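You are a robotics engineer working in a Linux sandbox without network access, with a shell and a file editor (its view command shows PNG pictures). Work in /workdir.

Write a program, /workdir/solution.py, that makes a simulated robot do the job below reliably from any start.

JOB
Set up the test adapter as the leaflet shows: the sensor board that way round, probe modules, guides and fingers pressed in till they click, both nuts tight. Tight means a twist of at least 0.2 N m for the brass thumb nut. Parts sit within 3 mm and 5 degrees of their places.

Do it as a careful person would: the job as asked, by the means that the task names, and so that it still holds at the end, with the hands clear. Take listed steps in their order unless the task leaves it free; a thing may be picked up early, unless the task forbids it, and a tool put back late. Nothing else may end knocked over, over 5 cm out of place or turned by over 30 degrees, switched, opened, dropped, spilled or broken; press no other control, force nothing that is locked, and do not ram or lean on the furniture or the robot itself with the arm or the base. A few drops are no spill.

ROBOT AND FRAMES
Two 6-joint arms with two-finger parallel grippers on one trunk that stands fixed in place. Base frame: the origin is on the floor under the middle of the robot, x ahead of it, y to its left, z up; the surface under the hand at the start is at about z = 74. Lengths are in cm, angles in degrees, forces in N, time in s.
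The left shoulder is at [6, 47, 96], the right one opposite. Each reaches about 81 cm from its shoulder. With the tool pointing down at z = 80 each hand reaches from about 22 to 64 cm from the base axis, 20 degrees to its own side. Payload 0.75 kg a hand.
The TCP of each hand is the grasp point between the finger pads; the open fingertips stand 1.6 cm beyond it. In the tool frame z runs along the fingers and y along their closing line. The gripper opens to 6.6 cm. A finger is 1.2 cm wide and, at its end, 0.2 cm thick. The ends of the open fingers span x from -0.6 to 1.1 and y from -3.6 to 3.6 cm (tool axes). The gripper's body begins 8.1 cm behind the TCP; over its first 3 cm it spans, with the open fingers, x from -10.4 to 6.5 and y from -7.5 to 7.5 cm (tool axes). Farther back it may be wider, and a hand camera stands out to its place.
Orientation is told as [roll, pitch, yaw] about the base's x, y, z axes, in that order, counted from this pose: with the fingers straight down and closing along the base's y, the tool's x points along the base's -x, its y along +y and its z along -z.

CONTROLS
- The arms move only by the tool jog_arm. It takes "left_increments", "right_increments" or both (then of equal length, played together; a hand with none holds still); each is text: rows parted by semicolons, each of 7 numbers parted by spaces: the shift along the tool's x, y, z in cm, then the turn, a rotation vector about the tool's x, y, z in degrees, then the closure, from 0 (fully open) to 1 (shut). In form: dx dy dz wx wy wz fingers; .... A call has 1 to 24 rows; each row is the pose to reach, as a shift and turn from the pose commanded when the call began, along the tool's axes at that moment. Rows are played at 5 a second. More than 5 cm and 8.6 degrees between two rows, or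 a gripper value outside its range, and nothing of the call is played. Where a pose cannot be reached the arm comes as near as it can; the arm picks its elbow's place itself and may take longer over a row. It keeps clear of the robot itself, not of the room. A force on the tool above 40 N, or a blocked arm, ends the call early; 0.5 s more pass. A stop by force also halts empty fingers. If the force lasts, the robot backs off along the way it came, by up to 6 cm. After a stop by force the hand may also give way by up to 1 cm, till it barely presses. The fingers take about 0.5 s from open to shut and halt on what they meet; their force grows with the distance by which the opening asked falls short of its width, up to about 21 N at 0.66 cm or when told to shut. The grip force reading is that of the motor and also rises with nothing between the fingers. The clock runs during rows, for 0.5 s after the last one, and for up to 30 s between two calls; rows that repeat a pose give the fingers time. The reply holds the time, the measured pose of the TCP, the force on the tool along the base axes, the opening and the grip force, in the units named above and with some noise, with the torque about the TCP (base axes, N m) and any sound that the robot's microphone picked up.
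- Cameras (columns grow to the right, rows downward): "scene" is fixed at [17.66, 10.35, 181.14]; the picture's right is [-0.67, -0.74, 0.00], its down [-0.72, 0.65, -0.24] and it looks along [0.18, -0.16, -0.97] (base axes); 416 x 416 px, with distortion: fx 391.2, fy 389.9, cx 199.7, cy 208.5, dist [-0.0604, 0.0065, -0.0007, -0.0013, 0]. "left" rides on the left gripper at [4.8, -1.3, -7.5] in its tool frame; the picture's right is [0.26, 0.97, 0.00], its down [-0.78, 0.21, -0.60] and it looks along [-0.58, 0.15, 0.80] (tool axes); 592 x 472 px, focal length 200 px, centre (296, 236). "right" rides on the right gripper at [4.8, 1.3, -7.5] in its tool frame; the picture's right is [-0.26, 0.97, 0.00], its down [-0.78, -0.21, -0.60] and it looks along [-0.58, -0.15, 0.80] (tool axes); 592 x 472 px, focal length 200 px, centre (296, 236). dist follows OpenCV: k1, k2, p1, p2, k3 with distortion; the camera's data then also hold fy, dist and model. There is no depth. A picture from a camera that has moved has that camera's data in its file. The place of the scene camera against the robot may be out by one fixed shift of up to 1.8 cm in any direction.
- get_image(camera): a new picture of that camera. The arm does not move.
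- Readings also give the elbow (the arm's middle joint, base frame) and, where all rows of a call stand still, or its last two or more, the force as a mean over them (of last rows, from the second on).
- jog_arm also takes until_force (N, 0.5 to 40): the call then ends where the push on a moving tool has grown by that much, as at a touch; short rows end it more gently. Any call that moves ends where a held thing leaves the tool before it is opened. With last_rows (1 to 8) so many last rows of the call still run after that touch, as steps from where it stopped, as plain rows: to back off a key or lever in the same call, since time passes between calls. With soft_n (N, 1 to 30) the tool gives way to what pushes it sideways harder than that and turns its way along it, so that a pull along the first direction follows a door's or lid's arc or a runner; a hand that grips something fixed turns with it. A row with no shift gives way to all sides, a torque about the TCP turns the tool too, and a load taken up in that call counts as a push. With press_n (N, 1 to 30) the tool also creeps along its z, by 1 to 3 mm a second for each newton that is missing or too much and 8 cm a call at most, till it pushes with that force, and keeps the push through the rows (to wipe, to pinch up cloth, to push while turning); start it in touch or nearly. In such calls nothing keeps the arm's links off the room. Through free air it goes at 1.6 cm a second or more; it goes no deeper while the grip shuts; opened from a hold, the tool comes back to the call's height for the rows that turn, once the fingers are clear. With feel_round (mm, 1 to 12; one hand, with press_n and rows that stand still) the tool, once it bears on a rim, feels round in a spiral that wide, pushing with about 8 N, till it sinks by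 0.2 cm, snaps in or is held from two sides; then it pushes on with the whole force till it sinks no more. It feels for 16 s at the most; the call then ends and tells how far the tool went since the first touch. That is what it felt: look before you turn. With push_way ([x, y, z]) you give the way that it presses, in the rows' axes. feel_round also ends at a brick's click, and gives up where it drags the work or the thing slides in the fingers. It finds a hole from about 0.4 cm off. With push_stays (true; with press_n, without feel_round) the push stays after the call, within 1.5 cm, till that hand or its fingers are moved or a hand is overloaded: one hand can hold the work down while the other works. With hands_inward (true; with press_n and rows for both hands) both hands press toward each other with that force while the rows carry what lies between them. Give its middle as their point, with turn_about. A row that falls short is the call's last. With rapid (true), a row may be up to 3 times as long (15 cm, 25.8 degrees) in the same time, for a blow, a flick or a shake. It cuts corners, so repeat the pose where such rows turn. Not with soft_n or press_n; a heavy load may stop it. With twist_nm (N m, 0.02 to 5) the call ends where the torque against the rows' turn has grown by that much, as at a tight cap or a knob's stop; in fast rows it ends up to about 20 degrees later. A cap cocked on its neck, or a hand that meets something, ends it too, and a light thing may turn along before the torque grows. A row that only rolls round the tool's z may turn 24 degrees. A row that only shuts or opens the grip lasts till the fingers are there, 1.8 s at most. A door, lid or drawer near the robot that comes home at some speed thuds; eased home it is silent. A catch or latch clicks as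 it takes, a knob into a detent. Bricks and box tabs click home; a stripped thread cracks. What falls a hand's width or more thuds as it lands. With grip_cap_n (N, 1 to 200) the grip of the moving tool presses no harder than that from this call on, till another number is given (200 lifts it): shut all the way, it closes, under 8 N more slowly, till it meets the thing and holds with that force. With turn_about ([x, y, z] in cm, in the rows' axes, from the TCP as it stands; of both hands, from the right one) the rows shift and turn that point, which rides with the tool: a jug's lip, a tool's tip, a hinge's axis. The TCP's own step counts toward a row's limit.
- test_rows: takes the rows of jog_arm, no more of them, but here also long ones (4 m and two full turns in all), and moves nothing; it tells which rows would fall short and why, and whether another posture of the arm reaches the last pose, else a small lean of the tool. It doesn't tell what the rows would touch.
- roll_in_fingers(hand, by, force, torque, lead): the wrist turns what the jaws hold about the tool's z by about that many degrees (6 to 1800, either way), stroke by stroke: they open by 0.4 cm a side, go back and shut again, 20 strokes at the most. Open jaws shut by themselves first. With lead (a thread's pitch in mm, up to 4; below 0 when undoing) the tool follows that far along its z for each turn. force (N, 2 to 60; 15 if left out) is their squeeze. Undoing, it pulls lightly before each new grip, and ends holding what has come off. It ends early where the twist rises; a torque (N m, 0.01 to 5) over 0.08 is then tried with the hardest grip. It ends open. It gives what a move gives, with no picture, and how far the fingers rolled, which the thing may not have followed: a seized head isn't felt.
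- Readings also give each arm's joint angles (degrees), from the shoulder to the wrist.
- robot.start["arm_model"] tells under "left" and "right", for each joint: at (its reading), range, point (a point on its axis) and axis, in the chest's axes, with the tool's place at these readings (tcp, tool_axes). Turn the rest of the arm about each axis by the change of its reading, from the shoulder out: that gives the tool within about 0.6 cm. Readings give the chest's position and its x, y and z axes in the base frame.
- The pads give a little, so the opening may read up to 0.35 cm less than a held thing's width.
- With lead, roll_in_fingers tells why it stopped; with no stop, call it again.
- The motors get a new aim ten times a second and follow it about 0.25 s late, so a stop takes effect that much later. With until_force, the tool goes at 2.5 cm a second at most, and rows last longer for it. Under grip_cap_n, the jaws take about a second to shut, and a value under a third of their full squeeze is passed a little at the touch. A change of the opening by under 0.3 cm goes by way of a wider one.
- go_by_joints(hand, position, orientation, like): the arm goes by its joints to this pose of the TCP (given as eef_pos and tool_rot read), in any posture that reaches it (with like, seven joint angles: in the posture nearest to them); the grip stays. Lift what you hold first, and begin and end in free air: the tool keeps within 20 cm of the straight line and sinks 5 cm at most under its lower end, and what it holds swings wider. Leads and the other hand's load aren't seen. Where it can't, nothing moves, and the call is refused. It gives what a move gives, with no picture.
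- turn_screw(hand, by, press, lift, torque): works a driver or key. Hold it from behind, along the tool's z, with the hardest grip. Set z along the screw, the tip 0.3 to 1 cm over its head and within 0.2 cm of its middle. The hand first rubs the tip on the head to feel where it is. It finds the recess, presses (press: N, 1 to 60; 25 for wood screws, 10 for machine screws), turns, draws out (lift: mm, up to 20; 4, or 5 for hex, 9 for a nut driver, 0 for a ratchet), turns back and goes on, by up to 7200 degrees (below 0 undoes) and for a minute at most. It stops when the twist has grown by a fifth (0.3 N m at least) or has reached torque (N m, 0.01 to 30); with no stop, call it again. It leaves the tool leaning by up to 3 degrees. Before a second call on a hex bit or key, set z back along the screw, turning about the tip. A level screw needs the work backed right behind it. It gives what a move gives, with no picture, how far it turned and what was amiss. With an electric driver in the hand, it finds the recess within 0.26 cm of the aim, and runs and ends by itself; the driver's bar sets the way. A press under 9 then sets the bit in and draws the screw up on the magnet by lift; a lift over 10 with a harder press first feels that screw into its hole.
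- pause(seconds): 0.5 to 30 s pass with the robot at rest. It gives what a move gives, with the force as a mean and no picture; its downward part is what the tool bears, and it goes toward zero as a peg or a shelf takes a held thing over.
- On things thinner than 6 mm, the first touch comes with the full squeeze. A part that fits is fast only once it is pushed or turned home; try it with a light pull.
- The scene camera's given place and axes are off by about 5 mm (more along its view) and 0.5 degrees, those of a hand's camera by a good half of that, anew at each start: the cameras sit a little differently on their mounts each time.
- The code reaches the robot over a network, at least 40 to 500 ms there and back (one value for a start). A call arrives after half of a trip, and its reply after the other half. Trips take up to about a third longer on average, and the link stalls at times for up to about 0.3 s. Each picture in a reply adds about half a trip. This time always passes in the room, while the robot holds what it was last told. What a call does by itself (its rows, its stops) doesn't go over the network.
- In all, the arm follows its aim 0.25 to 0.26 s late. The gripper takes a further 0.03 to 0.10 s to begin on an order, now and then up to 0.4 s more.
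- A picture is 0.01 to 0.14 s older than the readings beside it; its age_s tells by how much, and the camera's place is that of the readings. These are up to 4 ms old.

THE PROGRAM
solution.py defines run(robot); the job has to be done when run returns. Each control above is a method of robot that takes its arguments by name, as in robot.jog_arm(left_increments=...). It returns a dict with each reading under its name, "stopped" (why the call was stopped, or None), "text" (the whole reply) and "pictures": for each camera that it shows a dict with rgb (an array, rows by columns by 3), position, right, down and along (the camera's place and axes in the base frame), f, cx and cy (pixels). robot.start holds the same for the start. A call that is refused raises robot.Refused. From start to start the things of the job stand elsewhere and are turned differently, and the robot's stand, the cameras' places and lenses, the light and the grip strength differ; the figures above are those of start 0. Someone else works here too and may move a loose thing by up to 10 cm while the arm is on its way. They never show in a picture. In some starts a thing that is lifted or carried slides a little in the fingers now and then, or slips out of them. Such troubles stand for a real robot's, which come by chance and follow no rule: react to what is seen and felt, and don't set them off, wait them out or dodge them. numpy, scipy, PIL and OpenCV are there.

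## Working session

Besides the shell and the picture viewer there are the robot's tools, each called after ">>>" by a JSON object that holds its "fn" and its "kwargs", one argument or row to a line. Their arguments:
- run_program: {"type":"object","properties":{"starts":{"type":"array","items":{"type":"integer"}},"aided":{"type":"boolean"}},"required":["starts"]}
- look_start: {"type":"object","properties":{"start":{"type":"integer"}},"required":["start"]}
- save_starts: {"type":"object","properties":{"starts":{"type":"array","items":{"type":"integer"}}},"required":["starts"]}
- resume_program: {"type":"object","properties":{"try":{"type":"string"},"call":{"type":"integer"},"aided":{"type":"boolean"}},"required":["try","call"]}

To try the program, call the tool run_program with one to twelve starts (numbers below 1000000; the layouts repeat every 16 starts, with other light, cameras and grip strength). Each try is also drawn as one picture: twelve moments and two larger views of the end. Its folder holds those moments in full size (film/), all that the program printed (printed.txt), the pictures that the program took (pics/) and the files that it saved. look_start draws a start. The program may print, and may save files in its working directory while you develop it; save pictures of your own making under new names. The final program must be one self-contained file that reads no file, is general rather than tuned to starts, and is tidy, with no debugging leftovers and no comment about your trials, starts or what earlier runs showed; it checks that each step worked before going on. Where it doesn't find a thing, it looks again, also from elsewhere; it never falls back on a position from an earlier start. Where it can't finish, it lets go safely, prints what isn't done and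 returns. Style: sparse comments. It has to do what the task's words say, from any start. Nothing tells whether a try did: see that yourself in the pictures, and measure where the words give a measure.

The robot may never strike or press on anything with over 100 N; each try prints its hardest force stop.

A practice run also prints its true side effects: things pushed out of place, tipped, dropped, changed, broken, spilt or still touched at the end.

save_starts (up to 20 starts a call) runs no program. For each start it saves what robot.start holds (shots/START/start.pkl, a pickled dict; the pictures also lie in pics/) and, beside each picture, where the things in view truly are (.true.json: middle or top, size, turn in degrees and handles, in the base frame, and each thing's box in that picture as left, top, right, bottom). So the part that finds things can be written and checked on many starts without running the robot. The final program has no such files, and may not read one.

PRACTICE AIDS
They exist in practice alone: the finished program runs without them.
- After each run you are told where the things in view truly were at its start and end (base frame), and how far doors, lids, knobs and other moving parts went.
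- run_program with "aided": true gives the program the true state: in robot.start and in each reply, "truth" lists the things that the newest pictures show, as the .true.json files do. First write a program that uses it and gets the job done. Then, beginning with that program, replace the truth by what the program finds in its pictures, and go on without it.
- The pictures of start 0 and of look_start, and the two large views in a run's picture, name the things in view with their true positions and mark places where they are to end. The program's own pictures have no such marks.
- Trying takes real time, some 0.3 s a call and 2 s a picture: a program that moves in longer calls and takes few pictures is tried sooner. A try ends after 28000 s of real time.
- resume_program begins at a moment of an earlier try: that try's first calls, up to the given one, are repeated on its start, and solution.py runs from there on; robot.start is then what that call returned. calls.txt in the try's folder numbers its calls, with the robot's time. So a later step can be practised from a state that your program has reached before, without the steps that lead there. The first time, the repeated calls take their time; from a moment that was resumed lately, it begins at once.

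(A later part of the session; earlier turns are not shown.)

>>> {"fn": "run_program", "kwargs": {
  "starts": [320,321,322,323,324,325,326,328,329,330,331,333],
  "aided": true
}}

```text
start 320: the program ran to its end; ended at 2252 s after 1208 calls; force stops 0; side effects: none; picture: runs/060_start320/film.png
truly, at the start (base frame, cm): white board carrier middle [38.7, 26.1, 75.8], turned -106.0 degrees; green sensor board middle [47.1, 23.7, 76.0], turned -106.0 degrees; brown bridge bar middle [54.7, 21.5, 75.7], turned -106.0 degrees; short black sleeve middle [43.7, -11.7, 74.9], turned -129.0 degrees; tall silver sleeve middle [43.5, -0.1, 75.5], turned -101.0 degrees; short black sleeve middle [50.0, 2.5, 74.9], turned -61.0 degrees; tall silver sleeve middle [39.8, -7.6, 75.5], turned -73.0 degrees; red probe module middle [46.1, -18.8, 76.1], turned -107.0 degrees; blue probe module middle [43.3, -28.0, 76.1], turned -107.0 degrees; yellow probe module middle [51.6, -20.5, 76.1], turned -107.0 degrees; yellow probe module middle [50.2, -25.1, 76.1], turned -107.0 degrees; red probe module middle [44.7, -23.4, 76.1], turned -107.0 degrees; blue probe module middle [41.9, -32.6, 76.1], turned -107.0 degrees; black board guide middle [48.9, -29.7, 75.7], turned -107.0 degrees; brass thumb nut middle [62.6, -40.3, 74.7], turned -94.0 degrees; black board guide middle [47.5, -34.3, 75.7], turned -107.0 degrees
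truly, at the end (base frame, cm): white board carrier middle [58.5, -4.2, 78.6], turned -90.0 degrees; green sensor board middle [58.5, -4.2, 79.6], turned -90.0 degrees; brown bridge bar middle [58.5, -4.3, 82.3], turned -90.0 degrees; tall silver sleeve middle [58.5, 5.3, 80.3], turned -102.0 degrees; black board guide middle [58.5, 2.7, 79.3], turned -92.0 degrees; brass thumb nut middle [58.5, -13.7, 83.5], turned -112.0 degrees; brass thumb nut middle [58.5, 5.3, 83.5], turned -144.0 degrees; white pressure finger middle [58.5, -0.1, 81.6], turned -79.0 degrees; white pressure finger middle [58.5, -8.5, 81.6], turned -99.0 degrees; orange pressure finger middle [58.5, -4.3, 82.4], turned -76.0 degrees; deep black tote middle [21.0, -86.9, 95.9], turned -90.0 degrees
red probe module: dropped on purpose
blue probe module: dropped on purpose
short sleeve: the short sleeve is not where it was
carrier: dropped on purpose
guide: dropped on purpose
guide: dropped on purpose
sensor board: dropped on purpose
nut: dropped on purpose
white finger: dropped on purpose

start 321: the program ran to its end; ended at 1965 s after 1009 calls; force stops 0; side effects: none; picture: runs/060_start321/film.png
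truly, at the start (base frame, cm): white board carrier middle [42.4, 26.4, 75.8], turned -72.0 degrees; green sensor board middle [50.8, 29.2, 76.0], turned -72.0 degrees; brown bridge bar middle [58.3, 31.7, 75.7], turned -72.0 degrees; short black sleeve middle [43.1, -0.3, 74.9], turned -94.0 degrees; tall silver sleeve middle [44.1, 4.3, 75.5], turned -103.0 degrees; short black sleeve middle [49.7, -2.2, 74.9], turned -84.0 degrees; tall silver sleeve middle [43.5, -12.8, 75.5], turned -51.0 degrees; red probe module middle [48.3, -26.5, 76.1], turned -124.0 degrees; blue probe module middle [42.9, -34.4, 76.1], turned -124.0 degrees; yellow probe module middle [53.1, -29.7, 76.1], turned -124.0 degrees; yellow probe module middle [50.4, -33.7, 76.1], turned -124.0 degrees; red probe module middle [45.6, -30.4, 76.1], turned -124.0 degrees; blue probe module middle [40.2, -38.3, 76.1], turned -124.0 degrees; black board guide middle [47.7, -37.7, 75.7], turned -124.0 degrees; brass thumb nut middle [64.0, -37.1, 74.7], turned -87.0 degrees; black board guide middle [45.0, -41.6, 75.7], turned -124.0 degrees
truly, at the end (base frame, cm): white board carrier middle [58.5, -4.2, 78.6], turned 90.0 degrees; green sensor board middle [58.5, -4.2, 79.6], turned -90.0 degrees; brown bridge bar middle [58.5, -4.3, 82.3], turned 90.0 degrees; tall silver sleeve middle [58.5, 5.3, 80.3], turned -104.0 degrees; black board guide middle [58.5, 2.7, 79.3], turned -90.0 degrees; brass thumb nut middle [58.5, 5.3, 83.5], turned -143.0 degrees; brass thumb nut middle [58.5, -13.7, 83.5], turned -108.0 degrees; white pressure finger middle [58.5, -0.1, 81.6], turned -92.0 degrees; white pressure finger middle [58.5, -8.5, 81.6], turned -77.0 degrees; orange pressure finger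 middle [58.5, -4.3, 82.4], turned -74.0 degrees; deep black tote middle [21.0, -86.9, 95.9], turned -90.0 degrees; parts holder middle [46.7, -34.5, 74.6], turned -124.0 degrees
yellow probe module: dropped on purpose
sensor board: dropped on purpose
bar: dropped on purpose
nut: dropped on purpose
orange finger: dropped on purpose
white finger: dropped on purpose

start 322: the program ran to its end; ended at 2102 s after 1083 calls; force stops 0; side effects: none; picture: runs/060_start322/film.png
truly, at the start (base frame, cm): white board carrier middle [39.7, 23.4, 75.8], turned -61.0 degrees; green sensor board middle [47.4, 27.7, 76.0], turned -61.0 degrees; brown bridge bar middle [54.3, 31.6, 75.7], turned -61.0 degrees; short black sleeve middle [49.9, -11.7, 74.9], turned -71.0 degrees; tall silver sleeve middle [40.1, -2.9, 75.5], turned -79.0 degrees; short black sleeve middle [45.7, 6.2, 74.9], turned -89.0 degrees; tall silver sleeve middle [57.3, -20.6, 75.5], turned -90.0 degrees; red probe module middle [39.8, -21.6, 76.1], turned -111.0 degrees; blue probe module middle [36.4, -30.6, 76.1], turned -111.0 degrees; yellow probe module middle [45.2, -23.6, 76.1], turned -111.0 degrees; yellow probe module middle [43.5, -28.1, 76.1], turned -111.0 degrees; red probe module middle [38.1, -26.1, 76.1], turned -111.0 degrees; blue probe module middle [34.7, -35.0, 76.1], turned -111.0 degrees; black board guide middle [41.9, -32.6, 75.7], turned -111.0 degrees; brass thumb nut middle [55.5, -31.5, 74.7], turned -77.0 degrees; black board guide middle [40.2, -37.1, 75.7], turned -111.0 degrees
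truly, at the end (base frame, cm): white board carrier middle [58.5, -4.2, 78.6], turned 90.0 degrees; green sensor board middle [58.6, -4.2, 79.6], turned -90.0 degrees; brown bridge bar middle [58.5, -4.2, 82.3], turned 90.0 degrees; tall silver sleeve middle [58.5, 5.4, 80.3], turned -70.0 degrees; yellow probe module middle [37.3, -10.1, 75.6], turned -90.0 degrees; black board guide middle [58.6, 2.6, 79.3], turned -89.0 degrees; brass thumb nut middle [58.5, 5.3, 83.5], turned -97.0 degrees; brass thumb nut middle [58.5, -13.7, 83.5], turned -73.0 degrees; white pressure finger middle [58.5, 0.0, 81.6], turned -115.0 degrees; white pressure finger middle [58.5, -8.4, 81.6], turned -95.0 degrees; orange pressure finger middle [58.5, -4.2, 82.3], turned -68.0 degrees; deep black tote middle [21.0, -86.9, 95.9], turned -90.0 degrees; parts holder middle [40.1, -29.6, 74.6], turned -111.0 degrees
yellow probe module: dropped on purpose
yellow probe module: the right hand fell short
yellow probe module: the right hand fell short
yellow probe module: the right hand fell short
yellow probe module: the right hand fell short
yellow probe module: the right hand fell short
carrier: dropped on purpose
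guide: dropped on purpose
nut: dropped on purpose
nut: stopped in row 2 (right hand): the held thing left the tool
orange finger: dropped on purpose
white finger: dropped on purpose

start 323: the program ran to its end; ended at 2239 s after 1091 calls; force stops 0; side effects: none; picture: runs/060_start323/film.png
truly, at the start (base frame, cm): white board carrier middle [47.9, 32.5, 75.8], turned -107.0 degrees; green sensor board middle [56.3, 29.9, 76.0], turned -107.0 degrees; brown bridge bar middle [63.9, 27.6, 75.7], turned -107.0 degrees; short black sleeve middle [42.8, -10.3, 74.9], turned -90.0 degrees; tall silver sleeve middle [50.6, -0.1, 75.5], turned -89.0 degrees; short black sleeve middle [44.1, -3.5, 74.9], turned -127.0 degrees; tall silver sleeve middle [39.4, -6.0, 75.5], turned -61.0 degrees; red probe module middle [45.5, -27.3, 76.1], turned -94.0 degrees; blue probe module middle [44.8, -36.8, 76.1], turned -94.0 degrees; yellow probe module middle [51.2, -27.7, 76.1], turned -94.0 degrees; yellow probe module middle [50.9, -32.5, 76.1], turned -94.0 degrees; red probe module middle [45.1, -32.1, 76.1], turned -94.0 degrees; blue probe module middle [44.4, -41.6, 76.1], turned -94.0 degrees; black board guide middle [50.6, -37.2, 75.7], turned -94.0 degrees; brass thumb nut middle [70.6, -35.9, 74.7], turned -65.0 degrees; black board guide middle [50.2, -42.0, 75.7], turned -94.0 degrees
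truly, at the end (base frame, cm): white board carrier middle [58.5, -4.1, 78.6], turned -90.0 degrees; green sensor board middle [58.5, -4.1, 79.6], turned -90.0 degrees; brown bridge bar middle [58.6, -4.2, 82.3], turned -90.0 degrees; tall silver sleeve middle [58.5, 5.3, 80.3], turned -89.0 degrees; black board guide middle [58.5, 2.7, 79.3], turned -90.0 degrees; brass thumb nut middle [58.5, 5.3, 83.5], turned -111.0 degrees; black board guide middle [58.5, -11.0, 79.3], turned -91.0 degrees; brass thumb nut middle [58.5, -13.7, 83.5], turned -61.0 degrees; white pressure finger middle [58.6, 0.0, 81.6], turned -55.0 degrees; white pressure finger middle [58.6, -8.4, 81.6], turned -113.0 degrees; orange pressure finger middle [58.6, -4.2, 82.3], turned -55.0 degrees; deep black tote middle [21.0, -86.9, 95.9], turned -90.0 degrees; parts holder middle [47.3, -35.3, 74.6], turned -94.0 degrees
red probe module: dropped on purpose
blue probe module: dropped on purpose
yellow probe module: dropped on purpose
red probe module: dropped on purpose
guide: dropped on purpose
nut: dropped on purpose
white finger: dropped on purpose
white finger: dropped on purpose

start 324: the program ran to its end; ended at 2027 s after 936 calls; force stops 0; side effects: none; picture: runs/060_start324/film.png
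truly, at the start (base frame, cm): white board carrier middle [50.4, 26.3, 75.8], turned -98.0 degrees; green sensor board middle [59.1, 25.2, 76.0], turned -98.0 degrees; brown bridge bar middle [66.9, 24.1, 75.7], turned -98.0 degrees; short black sleeve middle [46.4, 4.3, 74.9], turned -74.0 degrees; tall silver sleeve middle [57.6, 12.0, 75.5], turned -126.0 degrees; short black sleeve middle [50.5, -8.8, 74.9], turned -120.0 degrees; tall silver sleeve middle [43.8, -13.9, 75.5], turned -85.0 degrees; red probe module middle [41.9, -20.2, 76.1], turned -118.0 degrees; blue probe module middle [37.3, -28.7, 76.1], turned -118.0 degrees; yellow probe module middle [47.0, -23.0, 76.1], turned -118.0 degrees; yellow probe module middle [44.7, -27.2, 76.1], turned -118.0 degrees; red probe module middle [39.6, -24.4, 76.1], turned -118.0 degrees; blue probe module middle [35.1, -32.9, 76.1], turned -118.0 degrees; black board guide middle [42.4, -31.4, 75.7], turned -118.0 degrees; brass thumb nut middle [58.3, -29.0, 74.7], turned -77.0 degrees; black board guide middle [40.2, -35.6, 75.7], turned -118.0 degrees
truly, at the end (base frame, cm): white board carrier middle [58.5, -4.2, 78.6], turned -90.0 degrees; green sensor board middle [58.5, -4.2, 79.6], turned -90.0 degrees; brown bridge bar middle [58.5, -4.2, 82.3], turned -90.0 degrees; tall silver sleeve middle [58.5, 5.3, 80.3], turned 67.0 degrees; black board guide middle [58.5, 2.7, 79.3], turned -91.0 degrees; brass thumb nut middle [58.5, 5.3, 83.5], turned -97.0 degrees; brass thumb nut middle [58.5, -13.7, 83.5], turned -106.0 degrees; white pressure finger middle [58.5, 0.0, 81.6], turned -91.0 degrees; white pressure finger middle [58.5, -8.4, 81.6], turned -78.0 degrees; orange pressure finger middle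 [58.5, -4.2, 82.3], turned -73.0 degrees; deep black tote middle [21.0, -86.9, 95.9], turned -90.0 degrees; parts holder middle [41.0, -28.4, 74.6], turned -118.0 degrees
guide: dropped on purpose
guide: dropped on purpose
tall sleeve: dropped on purpose
tall sleeve: dropped on purpose

start 325: the program ran to its end; ended at 2251 s after 1139 calls; force stops 0; side effects: none; picture: runs/060_start325/film.png
truly, at the start (base frame, cm): white board carrier middle [42.9, 24.2, 75.8], turned -97.0 degrees; green sensor board middle [51.7, 23.2, 76.0], turned -97.0 degrees; brown bridge bar middle [59.5, 22.2, 75.7], turned -97.0 degrees; short black sleeve middle [49.5, 0.9, 74.9], turned -66.0 degrees; tall silver sleeve middle [51.5, 9.3, 75.5], turned -123.0 degrees; short black sleeve middle [45.2, -0.1, 74.9], turned -88.0 degrees; tall silver sleeve middle [46.7, -12.9, 75.5], turned -58.0 degrees; red probe module middle [43.8, -21.7, 76.1], turned -119.0 degrees; blue probe module middle [39.1, -30.1, 76.1], turned -119.0 degrees; yellow probe module middle [48.9, -24.5, 76.1], turned -119.0 degrees; yellow probe module middle [46.5, -28.7, 76.1], turned -119.0 degrees; red probe module middle [41.5, -25.9, 76.1], turned -119.0 degrees; blue probe module middle [36.8, -34.2, 76.1], turned -119.0 degrees; black board guide middle [44.2, -32.9, 75.7], turned -119.0 degrees; brass thumb nut middle [67.5, -37.2, 74.7], turned -120.0 degrees; black board guide middle [41.9, -37.1, 75.7], turned -119.0 degrees
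truly, at the end (base frame, cm): white board carrier middle [58.5, -4.1, 78.6], turned -90.0 degrees; green sensor board middle [58.4, -4.1, 79.6], turned -90.0 degrees; brown bridge bar middle [58.6, -4.2, 82.3], turned -90.0 degrees; tall silver sleeve middle [58.5, 5.4, 80.3], turned -122.0 degrees; black board guide middle [58.5, 2.7, 79.3], turned -90.0 degrees; brass thumb nut middle [58.5, 5.3, 83.5], turned -167.0 degrees; brass thumb nut middle [58.5, -13.7, 83.5], turned -67.0 degrees; white pressure finger middle [58.6, 0.0, 81.6], turned -78.0 degrees; white pressure finger middle [58.6, -8.4, 81.6], turned -99.0 degrees; orange pressure finger middle [58.5, -4.2, 82.3], turned -68.0 degrees; deep black tote middle [21.0, -86.9, 95.9], turned -90.0 degrees; parts holder middle [42.6, -29.6, 74.6], turned -120.0 degrees
yellow probe module: dropped on purpose
yellow probe module: dropped on purpose
blue probe module: dropped on purpose
short sleeve: dropped on purpose
carrier: dropped on purpose
guide: dropped on purpose
guide: dropped on purpose
sensor board: dropped on purpose
tall sleeve: dropped on purpose
white finger: dropped on purpose
orange finger: dropped on purpose
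white finger: dropped on purpose

start 326: the program ran to its end; ended at 2262 s after 1087 calls; force stops 0; side effects: none; picture: runs/060_start326/film.png
truly, at the start (base frame, cm): white board carrier middle [54.4, 28.7, 75.8], turned -88.0 degrees; green sensor board middle [63.2, 29.1, 76.0], turned -88.0 degrees; brown bridge bar middle [71.1, 29.4, 75.7], turned -88.0 degrees; short black sleeve middle [43.3, 1.5, 74.9], turned -115.0 degrees; tall silver sleeve middle [48.4, 6.7, 75.5], turned -58.0 degrees; short black sleeve middle [50.4, -2.1, 74.9], turned -51.0 degrees; tall silver sleeve middle [39.5, -4.7, 75.5], turned -86.0 degrees; red probe module middle [44.0, -22.3, 76.1], turned -73.0 degrees; blue probe module middle [46.7, -31.5, 76.1], turned -73.0 degrees; yellow probe module middle [49.5, -20.6, 76.1], turned -73.0 degrees; yellow probe module middle [50.9, -25.2, 76.1], turned -73.0 degrees; red probe module middle [45.3, -26.9, 76.1], turned -73.0 degrees; blue probe module middle [48.1, -36.1, 76.1], turned -73.0 degrees; black board guide middle [52.3, -29.8, 75.7], turned -73.0 degrees; brass thumb nut middle [73.4, -33.7, 74.7], turned -104.0 degrees; black board guide middle [53.7, -34.4, 75.7], turned -73.0 degrees
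truly, at the end (base frame, cm): white board carrier middle [58.5, -4.2, 78.6], turned -90.0 degrees; green sensor board middle [58.4, -4.1, 79.6], turned -90.0 degrees; brown bridge bar middle [58.5, -4.2, 82.3], turned 90.0 degrees; tall silver sleeve middle [58.5, 5.4, 80.3], turned -59.0 degrees; black board guide middle [58.5, 2.7, 79.3], turned -91.0 degrees; brass thumb nut middle [58.5, 5.3, 83.5], turned -126.0 degrees; brass thumb nut middle [58.5, -13.7, 83.5], turned -84.0 degrees; white pressure finger middle [58.5, 0.0, 81.6], turned -102.0 degrees; white pressure finger middle [58.5, -8.4, 81.6], turned -92.0 degrees; orange pressure finger middle [58.5, -4.2, 82.4], turned -95.0 degrees; deep black tote middle [21.0, -86.9, 95.9], turned -90.0 degrees; parts holder middle [48.4, -29.0, 74.6], turned -73.0 degrees
red probe module: dropped on purpose
blue probe module: stopped in row 16 (right hand): the held thing left the tool
yellow probe module: dropped on purpose
short sleeve: dropped on purpose
carrier: dropped on purpose
bar: dropped on purpose
nut: dropped on purpose
white finger: dropped on purpose
orange finger: dropped on purpose

start 328: the program ran to its end; ended at 2539 s after 1308 calls; force stops 0; side effects: none; picture: runs/060_start328/film.png
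truly, at the start (base frame, cm): white board carrier middle [45.9, 32.0, 75.8], turned -125.0 degrees; green sensor board middle [53.1, 26.9, 76.0], turned -125.0 degrees; brown bridge bar middle [59.6, 22.4, 75.7], turned -125.0 degrees; short black sleeve middle [44.8, -13.2, 74.9], turned -98.0 degrees; tall silver sleeve middle [42.3, -3.4, 75.5], turned -66.0 degrees; tall silver sleeve middle [46.8, -18.6, 75.5], turned -64.0 degrees; red probe module middle [43.2, -25.3, 76.1], turned -115.0 degrees; blue probe module middle [39.1, -34.0, 76.1], turned -115.0 degrees; yellow probe module middle [48.4, -27.7, 76.1], turned -115.0 degrees; yellow probe module middle [46.4, -32.1, 76.1], turned -115.0 degrees; red probe module middle [41.2, -29.6, 76.1], turned -115.0 degrees; blue probe module middle [37.1, -38.3, 76.1], turned -115.0 degrees; black board guide middle [44.4, -36.4, 75.7], turned -115.0 degrees; brass thumb nut middle [69.8, -42.1, 74.7], turned -65.0 degrees; black board guide middle [42.3, -40.8, 75.7], turned -115.0 degrees; brass thumb nut middle [54.5, -42.8, 74.7], turned -108.0 degrees
truly, at the end (base frame, cm): white board carrier middle [58.6, -4.3, 78.6], turned -90.0 degrees; green sensor board middle [58.6, -4.3, 79.6], turned -90.0 degrees; brown bridge bar middle [58.5, -4.2, 82.3], turned 90.0 degrees; short black sleeve middle [58.5, 5.3, 77.1], turned -61.0 degrees; tall silver sleeve middle [58.5, 5.3, 80.3], turned -56.0 degrees; tall silver sleeve middle [58.5, -13.7, 80.3], turned -91.0 degrees; red probe module middle [58.5, 0.4, 77.2], turned -89.0 degrees; black board guide middle [58.6, 2.6, 79.3], turned 89.0 degrees; brass thumb nut middle [58.5, 5.3, 83.5], turned -90.0 degrees; black board guide middle [58.5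, -11.1, 79.3], turned 90.0 degrees; brass thumb nut middle [58.5, -13.7, 83.5], turned -103.0 degrees; white pressure finger middle [58.5, 0.0, 81.6], turned -103.0 degrees; white pressure finger middle [58.5, -8.4, 81.6], turned -67.0 degrees; orange pressure finger middle [58.5, -4.2, 82.3], turned -69.0 degrees; deep black tote middle [21.0, -86.9, 95.9], turned -90.0 degrees; parts holder middle [43.0, -33.2, 74.6], turned -113.0 degrees
guide: dropped on purpose
guide: dropped on purpose
guide: the guide is not where it was
guide: the guide is not where it was
sensor board: dropped on purpose
bar: dropped on purpose
nut: dropped on purpose
orange finger: dropped on purpose
white finger: dropped on purpose

start 329: the program ran to its end; ended at 2505 s after 1277 calls; force stops 0; side effects: none; picture: runs/060_start329/film.png
truly, at the start (base frame, cm): white board carrier middle [49.2, 18.5, 75.8], turned -74.0 degrees; green sensor board middle [57.7, 20.8, 76.0], turned -74.0 degrees; brown bridge bar middle [65.3, 22.9, 75.7], turned -74.0 degrees; short black sleeve middle [45.5, -11.3, 74.9], turned -73.0 degrees; tall silver sleeve middle [51.2, 2.8, 75.5], turned -90.0 degrees; short black sleeve middle [46.0, 3.4, 74.9], turned -55.0 degrees; tall silver sleeve middle [56.6, -21.1, 75.5], turned -76.0 degrees; red probe module middle [42.8, -20.1, 76.1], turned -124.0 degrees; blue probe module middle [37.4, -28.0, 76.1], turned -124.0 degrees; yellow probe module middle [47.6, -23.4, 76.1], turned -124.0 degrees; yellow probe module middle [44.9, -27.4, 76.1], turned -124.0 degrees; red probe module middle [40.1, -24.1, 76.1], turned -124.0 degrees; blue probe module middle [34.7, -32.0, 76.1], turned -124.0 degrees; black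 board guide middle [42.2, -31.3, 75.7], turned -124.0 degrees; brass thumb nut middle [56.7, -30.8, 74.7], turned -78.0 degrees; black board guide middle [39.5, -35.3, 75.7], turned -124.0 degrees
truly, at the end (base frame, cm): white board carrier middle [58.6, -4.2, 78.6], turned -90.0 degrees; green sensor board middle [58.5, -4.2, 79.6], turned -90.0 degrees; brown bridge bar middle [58.5, -4.3, 82.3], turned -90.0 degrees; tall silver sleeve middle [58.5, 5.3, 80.3], turned -91.0 degrees; black board guide middle [58.6, 2.6, 79.3], turned 90.0 degrees; brass thumb nut middle [58.5, 5.3, 83.5], turned -97.0 degrees; black board guide middle [58.6, -11.1, 79.3], turned 90.0 degrees; brass thumb nut middle [58.5, -13.7, 83.5], turned -64.0 degrees; white pressure finger middle [58.5, -0.1, 81.6], turned -71.0 degrees; white pressure finger middle [58.5, -8.5, 81.6], turned -76.0 degrees; orange pressure finger middle [58.5, -4.3, 82.3], turned -74.0 degrees; deep black tote middle [21.0, -86.9, 95.9], turned -90.0 degrees; parts holder middle [41.3, -27.8, 74.6], turned -124.0 degrees
red probe module: dropped on purpose
red probe module: dropped on purpose
short sleeve: dropped on purpose
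guide: dropped on purpose
guide: the guide has turned too far in the fingers
bar: the bar needs another grip
white finger: dropped on purpose
orange finger: dropped on purpose
white finger: dropped on purpose

start 330: the program ran to its end; ended at 2001 s after 986 calls; force stops 0; side effects: none; picture: runs/060_start330/film.png
truly, at the start (base frame, cm): white board carrier middle [39.8, 25.3, 75.8], turned -84.0 degrees; green sensor board middle [48.6, 26.2, 76.0], turned -84.0 degrees; brown bridge bar middle [56.4, 27.0, 75.7], turned -84.0 degrees; short black sleeve middle [53.6, 11.4, 74.9], turned -74.0 degrees; tall silver sleeve middle [46.6, 8.5, 75.5], turned -115.0 degrees; short black sleeve middle [54.2, -18.9, 74.9], turned -79.0 degrees; tall silver sleeve middle [51.4, -1.8, 75.5], turned -90.0 degrees; red probe module middle [37.3, -28.1, 76.1], turned -59.0 degrees; blue probe module middle [42.1, -36.4, 76.1], turned -59.0 degrees; yellow probe module middle [42.3, -25.2, 76.1], turned -59.0 degrees; yellow probe module middle [44.7, -29.3, 76.1], turned -59.0 degrees; red probe module middle [39.7, -32.3, 76.1], turned -59.0 degrees; blue probe module middle [44.6, -40.5, 76.1], turned -59.0 degrees; black board guide middle [47.1, -33.4, 75.7], turned -59.0 degrees; brass thumb nut middle [75.1, -31.2, 74.7], turned -112.0 degrees; black board guide middle [49.6, -37.6, 75.7], turned -59.0 degrees
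truly, at the end (base frame, cm): white board carrier middle [58.5, -4.2, 78.6], turned 90.0 degrees; green sensor board middle [58.5, -4.2, 79.6], turned -91.0 degrees; brown bridge bar middle [56.3, 26.9, 75.7], turned -83.0 degrees; short black sleeve middle [58.5, 5.2, 77.1], turned -74.0 degrees; tall silver sleeve middle [46.6, 8.5, 75.5], turned -115.0 degrees; tall silver sleeve middle [58.5, -13.8, 80.3], turned -53.0 degrees; red probe module middle [58.5, 0.5, 77.1], turned 92.0 degrees; blue probe module middle [58.5, -1.4, 77.1], turned 90.0 degrees; yellow probe module middle [58.5, -3.2, 77.1], turned -92.0 degrees; yellow probe module middle [58.5, -5.2, 77.1], turned -91.0 degrees; black board guide middle [58.5, 2.6, 79.3], turned -90.0 degrees; brass thumb nut middle [75.1, -31.2, 74.7], turned -112.0 degrees; black board guide middle [58.5, -11.1, 79.3], turned 90.0 degrees; brass thumb nut middle [58.9, -44.8, 74.7], turned -87.0 degrees; white pressure finger middle [61.8, -22.0, 77.1], turned -68.0 degrees; white pressure finger middle [63.5, -26.2, 77.1], turned -68.0 degrees
red probe module: dropped on purpose
red probe module: the right hand fell short
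guide: dropped on purpose
sensor board: stopped in row 6 (left hand): the held thing left the tool
tall sleeve: stopped in row 7 (right hand): the held thing left the tool
tall sleeve: the right hand fell short
tall sleeve: the tall sleeve is nowhere to be seen
tall sleeve: the tall sleeve is nowhere to be seen
tall sleeve: the tall sleeve is nowhere to be seen
tall sleeve: the tall sleeve is nowhere to be seen
STOPPED the tall sleeve could not be fitted

start 331: the program ran to its end; ended at 1966 s after 975 calls; force stops 0; side effects: none; picture: runs/060_start331/film.png
truly, at the start (base frame, cm): white board carrier middle [36.2, 28.9, 75.8], turned -109.0 degrees; green sensor board middle [44.6, 26.1, 76.0], turned -109.0 degrees; brown bridge bar middle [52.1, 23.6, 75.7], turned -109.0 degrees; short black sleeve middle [47.1, -0.1, 74.9], turned -64.0 degrees; tall silver sleeve middle [49.7, 7.3, 75.5], turned -88.0 degrees; short black sleeve middle [47.8, -12.5, 74.9], turned -126.0 degrees; tall silver sleeve middle [42.3, -14.1, 75.5], turned -114.0 degrees; red probe module middle [43.9, -28.4, 76.1], turned -75.0 degrees; blue probe module middle [46.5, -37.6, 76.1], turned -75.0 degrees; yellow probe module middle [49.5, -26.8, 76.1], turned -75.0 degrees; yellow probe module middle [50.8, -31.5, 76.1], turned -75.0 degrees; red probe module middle [45.2, -33.0, 76.1], turned -75.0 degrees; blue probe module middle [47.7, -42.2, 76.1], turned -75.0 degrees; black board guide middle [52.1, -36.1, 75.7], turned -75.0 degrees; brass thumb nut middle [69.5, -37.9, 74.7], turned -86.0 degrees; black board guide middle [53.3, -40.7, 75.7], turned -75.0 degrees
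truly, at the end (base frame, cm): white board carrier middle [58.5, -4.2, 78.6], turned -90.0 degrees; green sensor board middle [58.4, -4.2, 79.6], turned -90.0 degrees; brown bridge bar middle [58.5, -4.2, 82.3], turned -90.0 degrees; tall silver sleeve middle [58.6, 5.3, 80.3], turned -86.0 degrees; black board guide middle [58.5, 2.7, 79.3], turned -91.0 degrees; brass thumb nut middle [58.5, 5.3, 83.5], turned -141.0 degrees; brass thumb nut middle [58.5, -13.7, 83.5], turned -53.0 degrees; white pressure finger middle [58.5, 0.0, 81.6], turned -115.0 degrees; white pressure finger middle [58.5, -8.4, 81.6], turned -78.0 degrees; orange pressure finger middle [58.5, -4.2, 82.3], turned -54.0 degrees; deep black tote middle [21.0, -86.9, 95.9], turned -90.0 degrees; parts holder middle [48.4, -34.7, 74.6], turned -76.0 degrees; plate rest middle [44.3, 26.2, 74.6], turned -109.0 degrees
guide: dropped on purpose
bar: dropped on purpose
orange finger: dropped on purpose
white finger: dropped on purpose

start 333: the program ran to its end; ended at 2281 s after 1123 calls; force stops 0; side effects: none; picture: runs/060_start333/film.png
truly, at the start (base frame, cm): white board carrier middle [47.3, 30.6, 75.8], turned -94.0 degrees; green sensor board middle [56.1, 30.1, 76.0], turned -94.0 degrees; brown bridge bar middle [64.0, 29.6, 75.7], turned -94.0 degrees; short black sleeve middle [46.4, 1.1, 74.9], turned -56.0 degrees; tall silver sleeve middle [46.2, 8.4, 75.5], turned -90.0 degrees; short black sleeve middle [48.1, -3.9, 74.9], turned -117.0 degrees; tall silver sleeve middle [50.1, -12.1, 75.5], turned -126.0 degrees; red probe module middle [34.1, -28.4, 76.1], turned -55.0 degrees; blue probe module middle [39.6, -36.2, 76.1], turned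 -55.0 degrees; yellow probe module middle [38.8, -25.0, 76.1], turned -55.0 degrees; yellow probe module middle [41.6, -28.9, 76.1], turned -55.0 degrees; red probe module middle [36.9, -32.3, 76.1], turned -55.0 degrees; blue probe module middle [42.4, -40.1, 76.1], turned -55.0 degrees; black board guide middle [44.4, -32.8, 75.7], turned -55.0 degrees; brass thumb nut middle [63.6, -37.7, 74.7], turned -86.0 degrees; black board guide middle [47.1, -36.8, 75.7], turned -55.0 degrees
truly, at the end (base frame, cm): white board carrier middle [58.5, -4.2, 78.6], turned -90.0 degrees; green sensor board middle [58.5, -4.1, 79.6], turned -90.0 degrees; brown bridge bar middle [58.5, -4.2, 82.3], turned -90.0 degrees; tall silver sleeve middle [58.5, 5.3, 80.3], turned -91.0 degrees; black board guide middle [58.5, 2.7, 79.3], turned -90.0 degrees; brass thumb nut middle [58.5, 5.3, 83.5], turned -95.0 degrees; brass thumb nut middle [58.5, -13.7, 83.5], turned -89.0 degrees; white pressure finger middle [58.5, 0.0, 81.6], turned -74.0 degrees; white pressure finger middle [58.5, -8.4, 81.6], turned -68.0 degrees; orange pressure finger middle [58.5, -4.2, 82.4], turned -54.0 degrees; deep black tote middle [21.0, -86.9, 95.9], turned -90.0 degrees; parts holder middle [40.5, -32.5, 74.6], turned -52.0 degrees
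yellow probe module: dropped on purpose
carrier: dropped on purpose
guide: dropped on purpose
guide: dropped on purpose
tall sleeve: dropped on purpose
bar: dropped on purpose
white finger: dropped on purpose
orange finger: dropped on purpose
white finger: dropped on purpose
```

```bash
cd /workdir; awk '/DROP yellow/{f=1} f' runs/060_start322/out.txt | grep -v "  cand" | head -50 | cut -c1-260; echo; echo ======330; awk '/===== tall/{f=1} f' runs/060_start330/out.txt | grep -v "  cand" | head -44 | cut -c1-260
```

```text
DROP yellow probe module at [ 46.08 -23.52  78.46] lift 3.1
HALT dropped on purpose
===== yellow probe module [0.   0.95 0.  ] attempt 1 call 101
go right [ 44.15 -26.17  88.02] floor 81.0 least 1.00 wanted 0.90 30
  spot 1.95 (2, array([ 46.97, -19.85,  75.29])) #22 TRUE [46.4, -20.0, 75.3] y58 t90 [43.5, -28.1, 76.1] y-111 t0
go right [ 47.09 -22.1   84.02] floor 81.0 least 1.00 wanted 0.90 5
  spot 2.00 (2, array([ 46.98, -19.79,  75.29])) #23 TRUE [46.4, -20.0, 75.3] y58 t90 [43.5, -28.1, 76.1] y-111 t0
plan yellow probe module direct inf
  staged 0 right 0 -36 0 [ 29.   -15.    74.67] 60
go right [ 46.01 -19.2   80.19] floor 81.0 least 1.00 wanted 0.90 21
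sight yellow probe module share 0.72 n 23 tint 1.00 [ 0.   -0.1  -0.13 -0.35  0.15  0.08] #24
   hover [0.04 0.   1.89] slant 0.18 3.2
grip 1.38 of 1.50 [ 0.07 -0.11 -0.16 -0.2   0.02 -0.29]
  held 0.77 0.77 n 20 [ 0.01 -0.01 -0.2  -0.    0.26 -0.01] 1.38 #25
go right [ 28.63 -15.63  78.92] floor 81.0 least 2.70 wanted 1.00 25
   << 122 jog_arm None right hand out of reach, approached as far as the arm can: row 17 (row 17: the arm would meet the robot's body; short by 0.3 cm and 0.0 degrees)
HALT the right hand fell short
===== yellow probe module [0.   0.95 0.  ] attempt 2 call 122
  held 0.84 0.84 n 23 [ 0.02 -0.   -0.2   0.01 -0.11 -0.  ] 1.38 #26
go right [ 28.64 -15.62  78.93] floor 0.0 least 2.70 wanted 1.00 5
  held 0.87 0.87 n 23 [ 0.01 -0.   -0.2   0.01  0.21 -0.  ] 1.38 #27
   << 129 jog_arm None right hand out of reach, approached as far as the arm can: row 3 (row 3: the arm would meet the robot's body; short by 0.4 cm and 0.0 degrees)
HALT the right hand fell short
===== yellow probe module [0.   0.95 0.  ] attempt 3 call 129
  held 0.85 0.85 n 22 [ 0.02 -0.01 -0.2   0.01  0.24 -0.01] 1.38 #28
go right [ 28.63 -15.62  78.93] floor 0.0 least 2.70 wanted 1.00 5
   << 134 jog_arm None right hand out of reach, approached as far as the arm can: row 6 (row 6: the arm would meet the robot's body; short by 0.4 cm and 0.0 degrees)
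HALT the right hand fell short
===== yellow probe module [0.   0.95 0.  ] attempt 4 call 134
  held 0.87 0.87 n 23 [ 0.02 -0.   -0.2   0.01 -0.05  0.  ] 1.38 #29
go right [ 28.64 -15.62  78.93] floor 0.0 least 2.70 wanted 1.00 5
  held 0.87 0.87 n 23 [ 0.01 -0.   -0.2   0.01  0.23 -0.  ] 1.38 #30
   << 141 jog_arm None right hand out of reach, approached as far as the arm can: row 3 (row 3: the arm would meet the robot's body; short by 0.4 cm and 0.0 degrees)
HALT the right hand fell short
===== yellow probe module [0.   0.95 0.  ] attempt 5 call 141
  held 0.87 0.87 n 23 [ 0.02 -0.   -0.2   0.01  0.19 -0.01] 1.38 #31
go right [ 28.63 -15.63  78.93] floor 0.0 least 2.70 wanted 1.00 5
  held 0.87 0.87 n 23 [ 0.01 -0.   -0.2   0.01  0.32 -0.01] 1.38 #32
   << 148 jog_arm None right hand out of reach, approached as far as the arm can: row 3 (row 3: the arm would meet the robot's body; short by 0.4 cm and 0.0 degrees)
HALT the right hand fell short
STOPPED the yellow probe module could not be fitted
  held 0.87 0.87 n 23 [ 0.02 -0.   -0.2   0.01  0.07 -0.  ] 1.38 #33
go right [ 37.08 -10.    78.93] floor 81.0 least 2.70 wanted 1.00 34
  held 0.85 0.85 n 23 [ 0.02 -0.   -0.2   0.01  0.27 -0.01] 1.38 #34
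   hover [0.04 0.03 0.75] slant 0.00 4.5
put [-0.11 -0.15 -0.07 -0.29  0.16 -0.19] [-2.8, -5.0, 6.5]
  release 2.90 2.93
go right [ 24. -56. 100.] floor 81.0 least 1.00 wanted 0.89 29
CHECKPOINT s2 call 162 t 304.8
cpu 25 wall 283

======330
===== tall sleeve [ 0.  -9.5  2.6] attempt 0 call 585
plan tall sleeve direct 0.63 ('right', 0, 15)
go left [ 24.  56. 100.] floor 81.0 least 1.00 wanted 0.90 27
go right [51.08 -2.24 81.19] floor 81.0 least 1.00 wanted 0.90 25
sight tall sleeve share 0.82 n 42 tint 1.00 [ 0.12  0.05  0.01 -0.   -0.   -0.  ] #128
   hover [-0.34 -0.17  1.46] slant 0.05 1.8
   hover [-0.34 -0.36  1.42] slant 0.05 2.2
   hover [-0.33 -0.36  1.32] slant 0.05 0.7
   hover [-0.24 -0.23  1.19] slant 0.05 1.4
grip 1.71 of 1.76 [-0.02 -0.17  0.32 -0.26 -0.14 -0.12]
  held 0.67 0.67 n 29 [-0.09  0.02  0.4  -0.01 -0.16 -0.  ] 1.71 #129
go right [ 58.1  -14.24  90.15] floor 81.0 least 1.14 wanted 1.00 9
  base [-0.03  0.05 -0.01  0.04 -0.02 -0.03]
  held 0.64 0.64 n 28 [-0.08  0.02  0.42 -0.02 -0.56 -0.  ] 1.63 #130
   hover [-0.49 -0.22  0.11] slant 0.00 4.5
   hover [-0.22 -0.19  0.08] slant 0.00 11.0
   hover [-0.38 -0.24  0.21] slant 0.00 3.3
   hover [-0.26 -0.14  0.07] slant 0.00 9.5
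land (0, 0) [-0.08 -0.08  0.03] 11.8 [-0.03  0.03 -0.05]
   push 4 0 [-0.06 -0.07  0.01] 12.4
   push 7 0 [-0.07 -0.08  0.  ] 12.9
   push 6 4 [-0.11 -0.12 -0.01] 11.1
   push 6 -4 [-0.28 -0.2  -0.09] 11.8
   push 8 0 [-0.27 -0.2  -0.11] 17.6
  base [ 0.03  0.04 -0.    0.04 -0.03 -0.09]
  held 0.66 0.66 n 27 [-0.16  0.01  0.39 -0.01 -3.46 -0.  ] 1.58 #131
   seen [-0.16 -0.15 -0.06] lean 2.4
   hover [-0.42 -0.27 -0.05] slant 0.00 2.3
   hover [-0.15 -0.15  1.05] slant 0.00 0.9
   hover [-0.39 -0.27 -0.01] slant 0.00 2.2
   hover [-0.35 -0.24 -0.03] slant 0.00 2.9
land (0, 0) [-0.31 -0.18 -0.48] 3.5 [-0.23  0.77 -0.07]
  base [ 0.02  0.06  0.01  0.07 -0.04 -0.08]
  held 0.70 0.70 n 27 [ -0.2    0.03   0.36  -0.02 -10.22  -0.  ] 1.58 #132
   seen [-0.04 -0.1  -0.48] lean 6.0
   << 631 jog_arm stopped in row 7 (right hand): the held thing left the tool; the commanded pose is now the measured one stopped in row 7 (right hand): the held thing left the tool; the commanded pose is now the measured one
HALT stopped in row 7 (right hand): the held thing left the tool
===== tall sleeve [ 0.  -9.5  2.6] attempt 1 call 631
go right [ 52.79 -18.92  87.99] floor 81.0 least 1.00 wanted 0.90 12
   << 636 jog_arm None right hand out of reach, approached as far as the arm can: row 1 (row 1: the arm is stretched; short by 0.4 cm and 1.0 degrees)
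HALT the right hand fell short
===== tall sleeve [ 0.  -9.5  2.6] attempt 2 call 636
go right [ 52.79 -18.92  87.99] floor 0.0 least 1.00 wanted 0.90 12
  spot 1.27 (1, array([ 55.72, -14.45,  79.67])) #133 TRUE [46.6, 8.5, 75.5] y-115 t0 [58.5, -13.8, 80.3] y-53 t0
```

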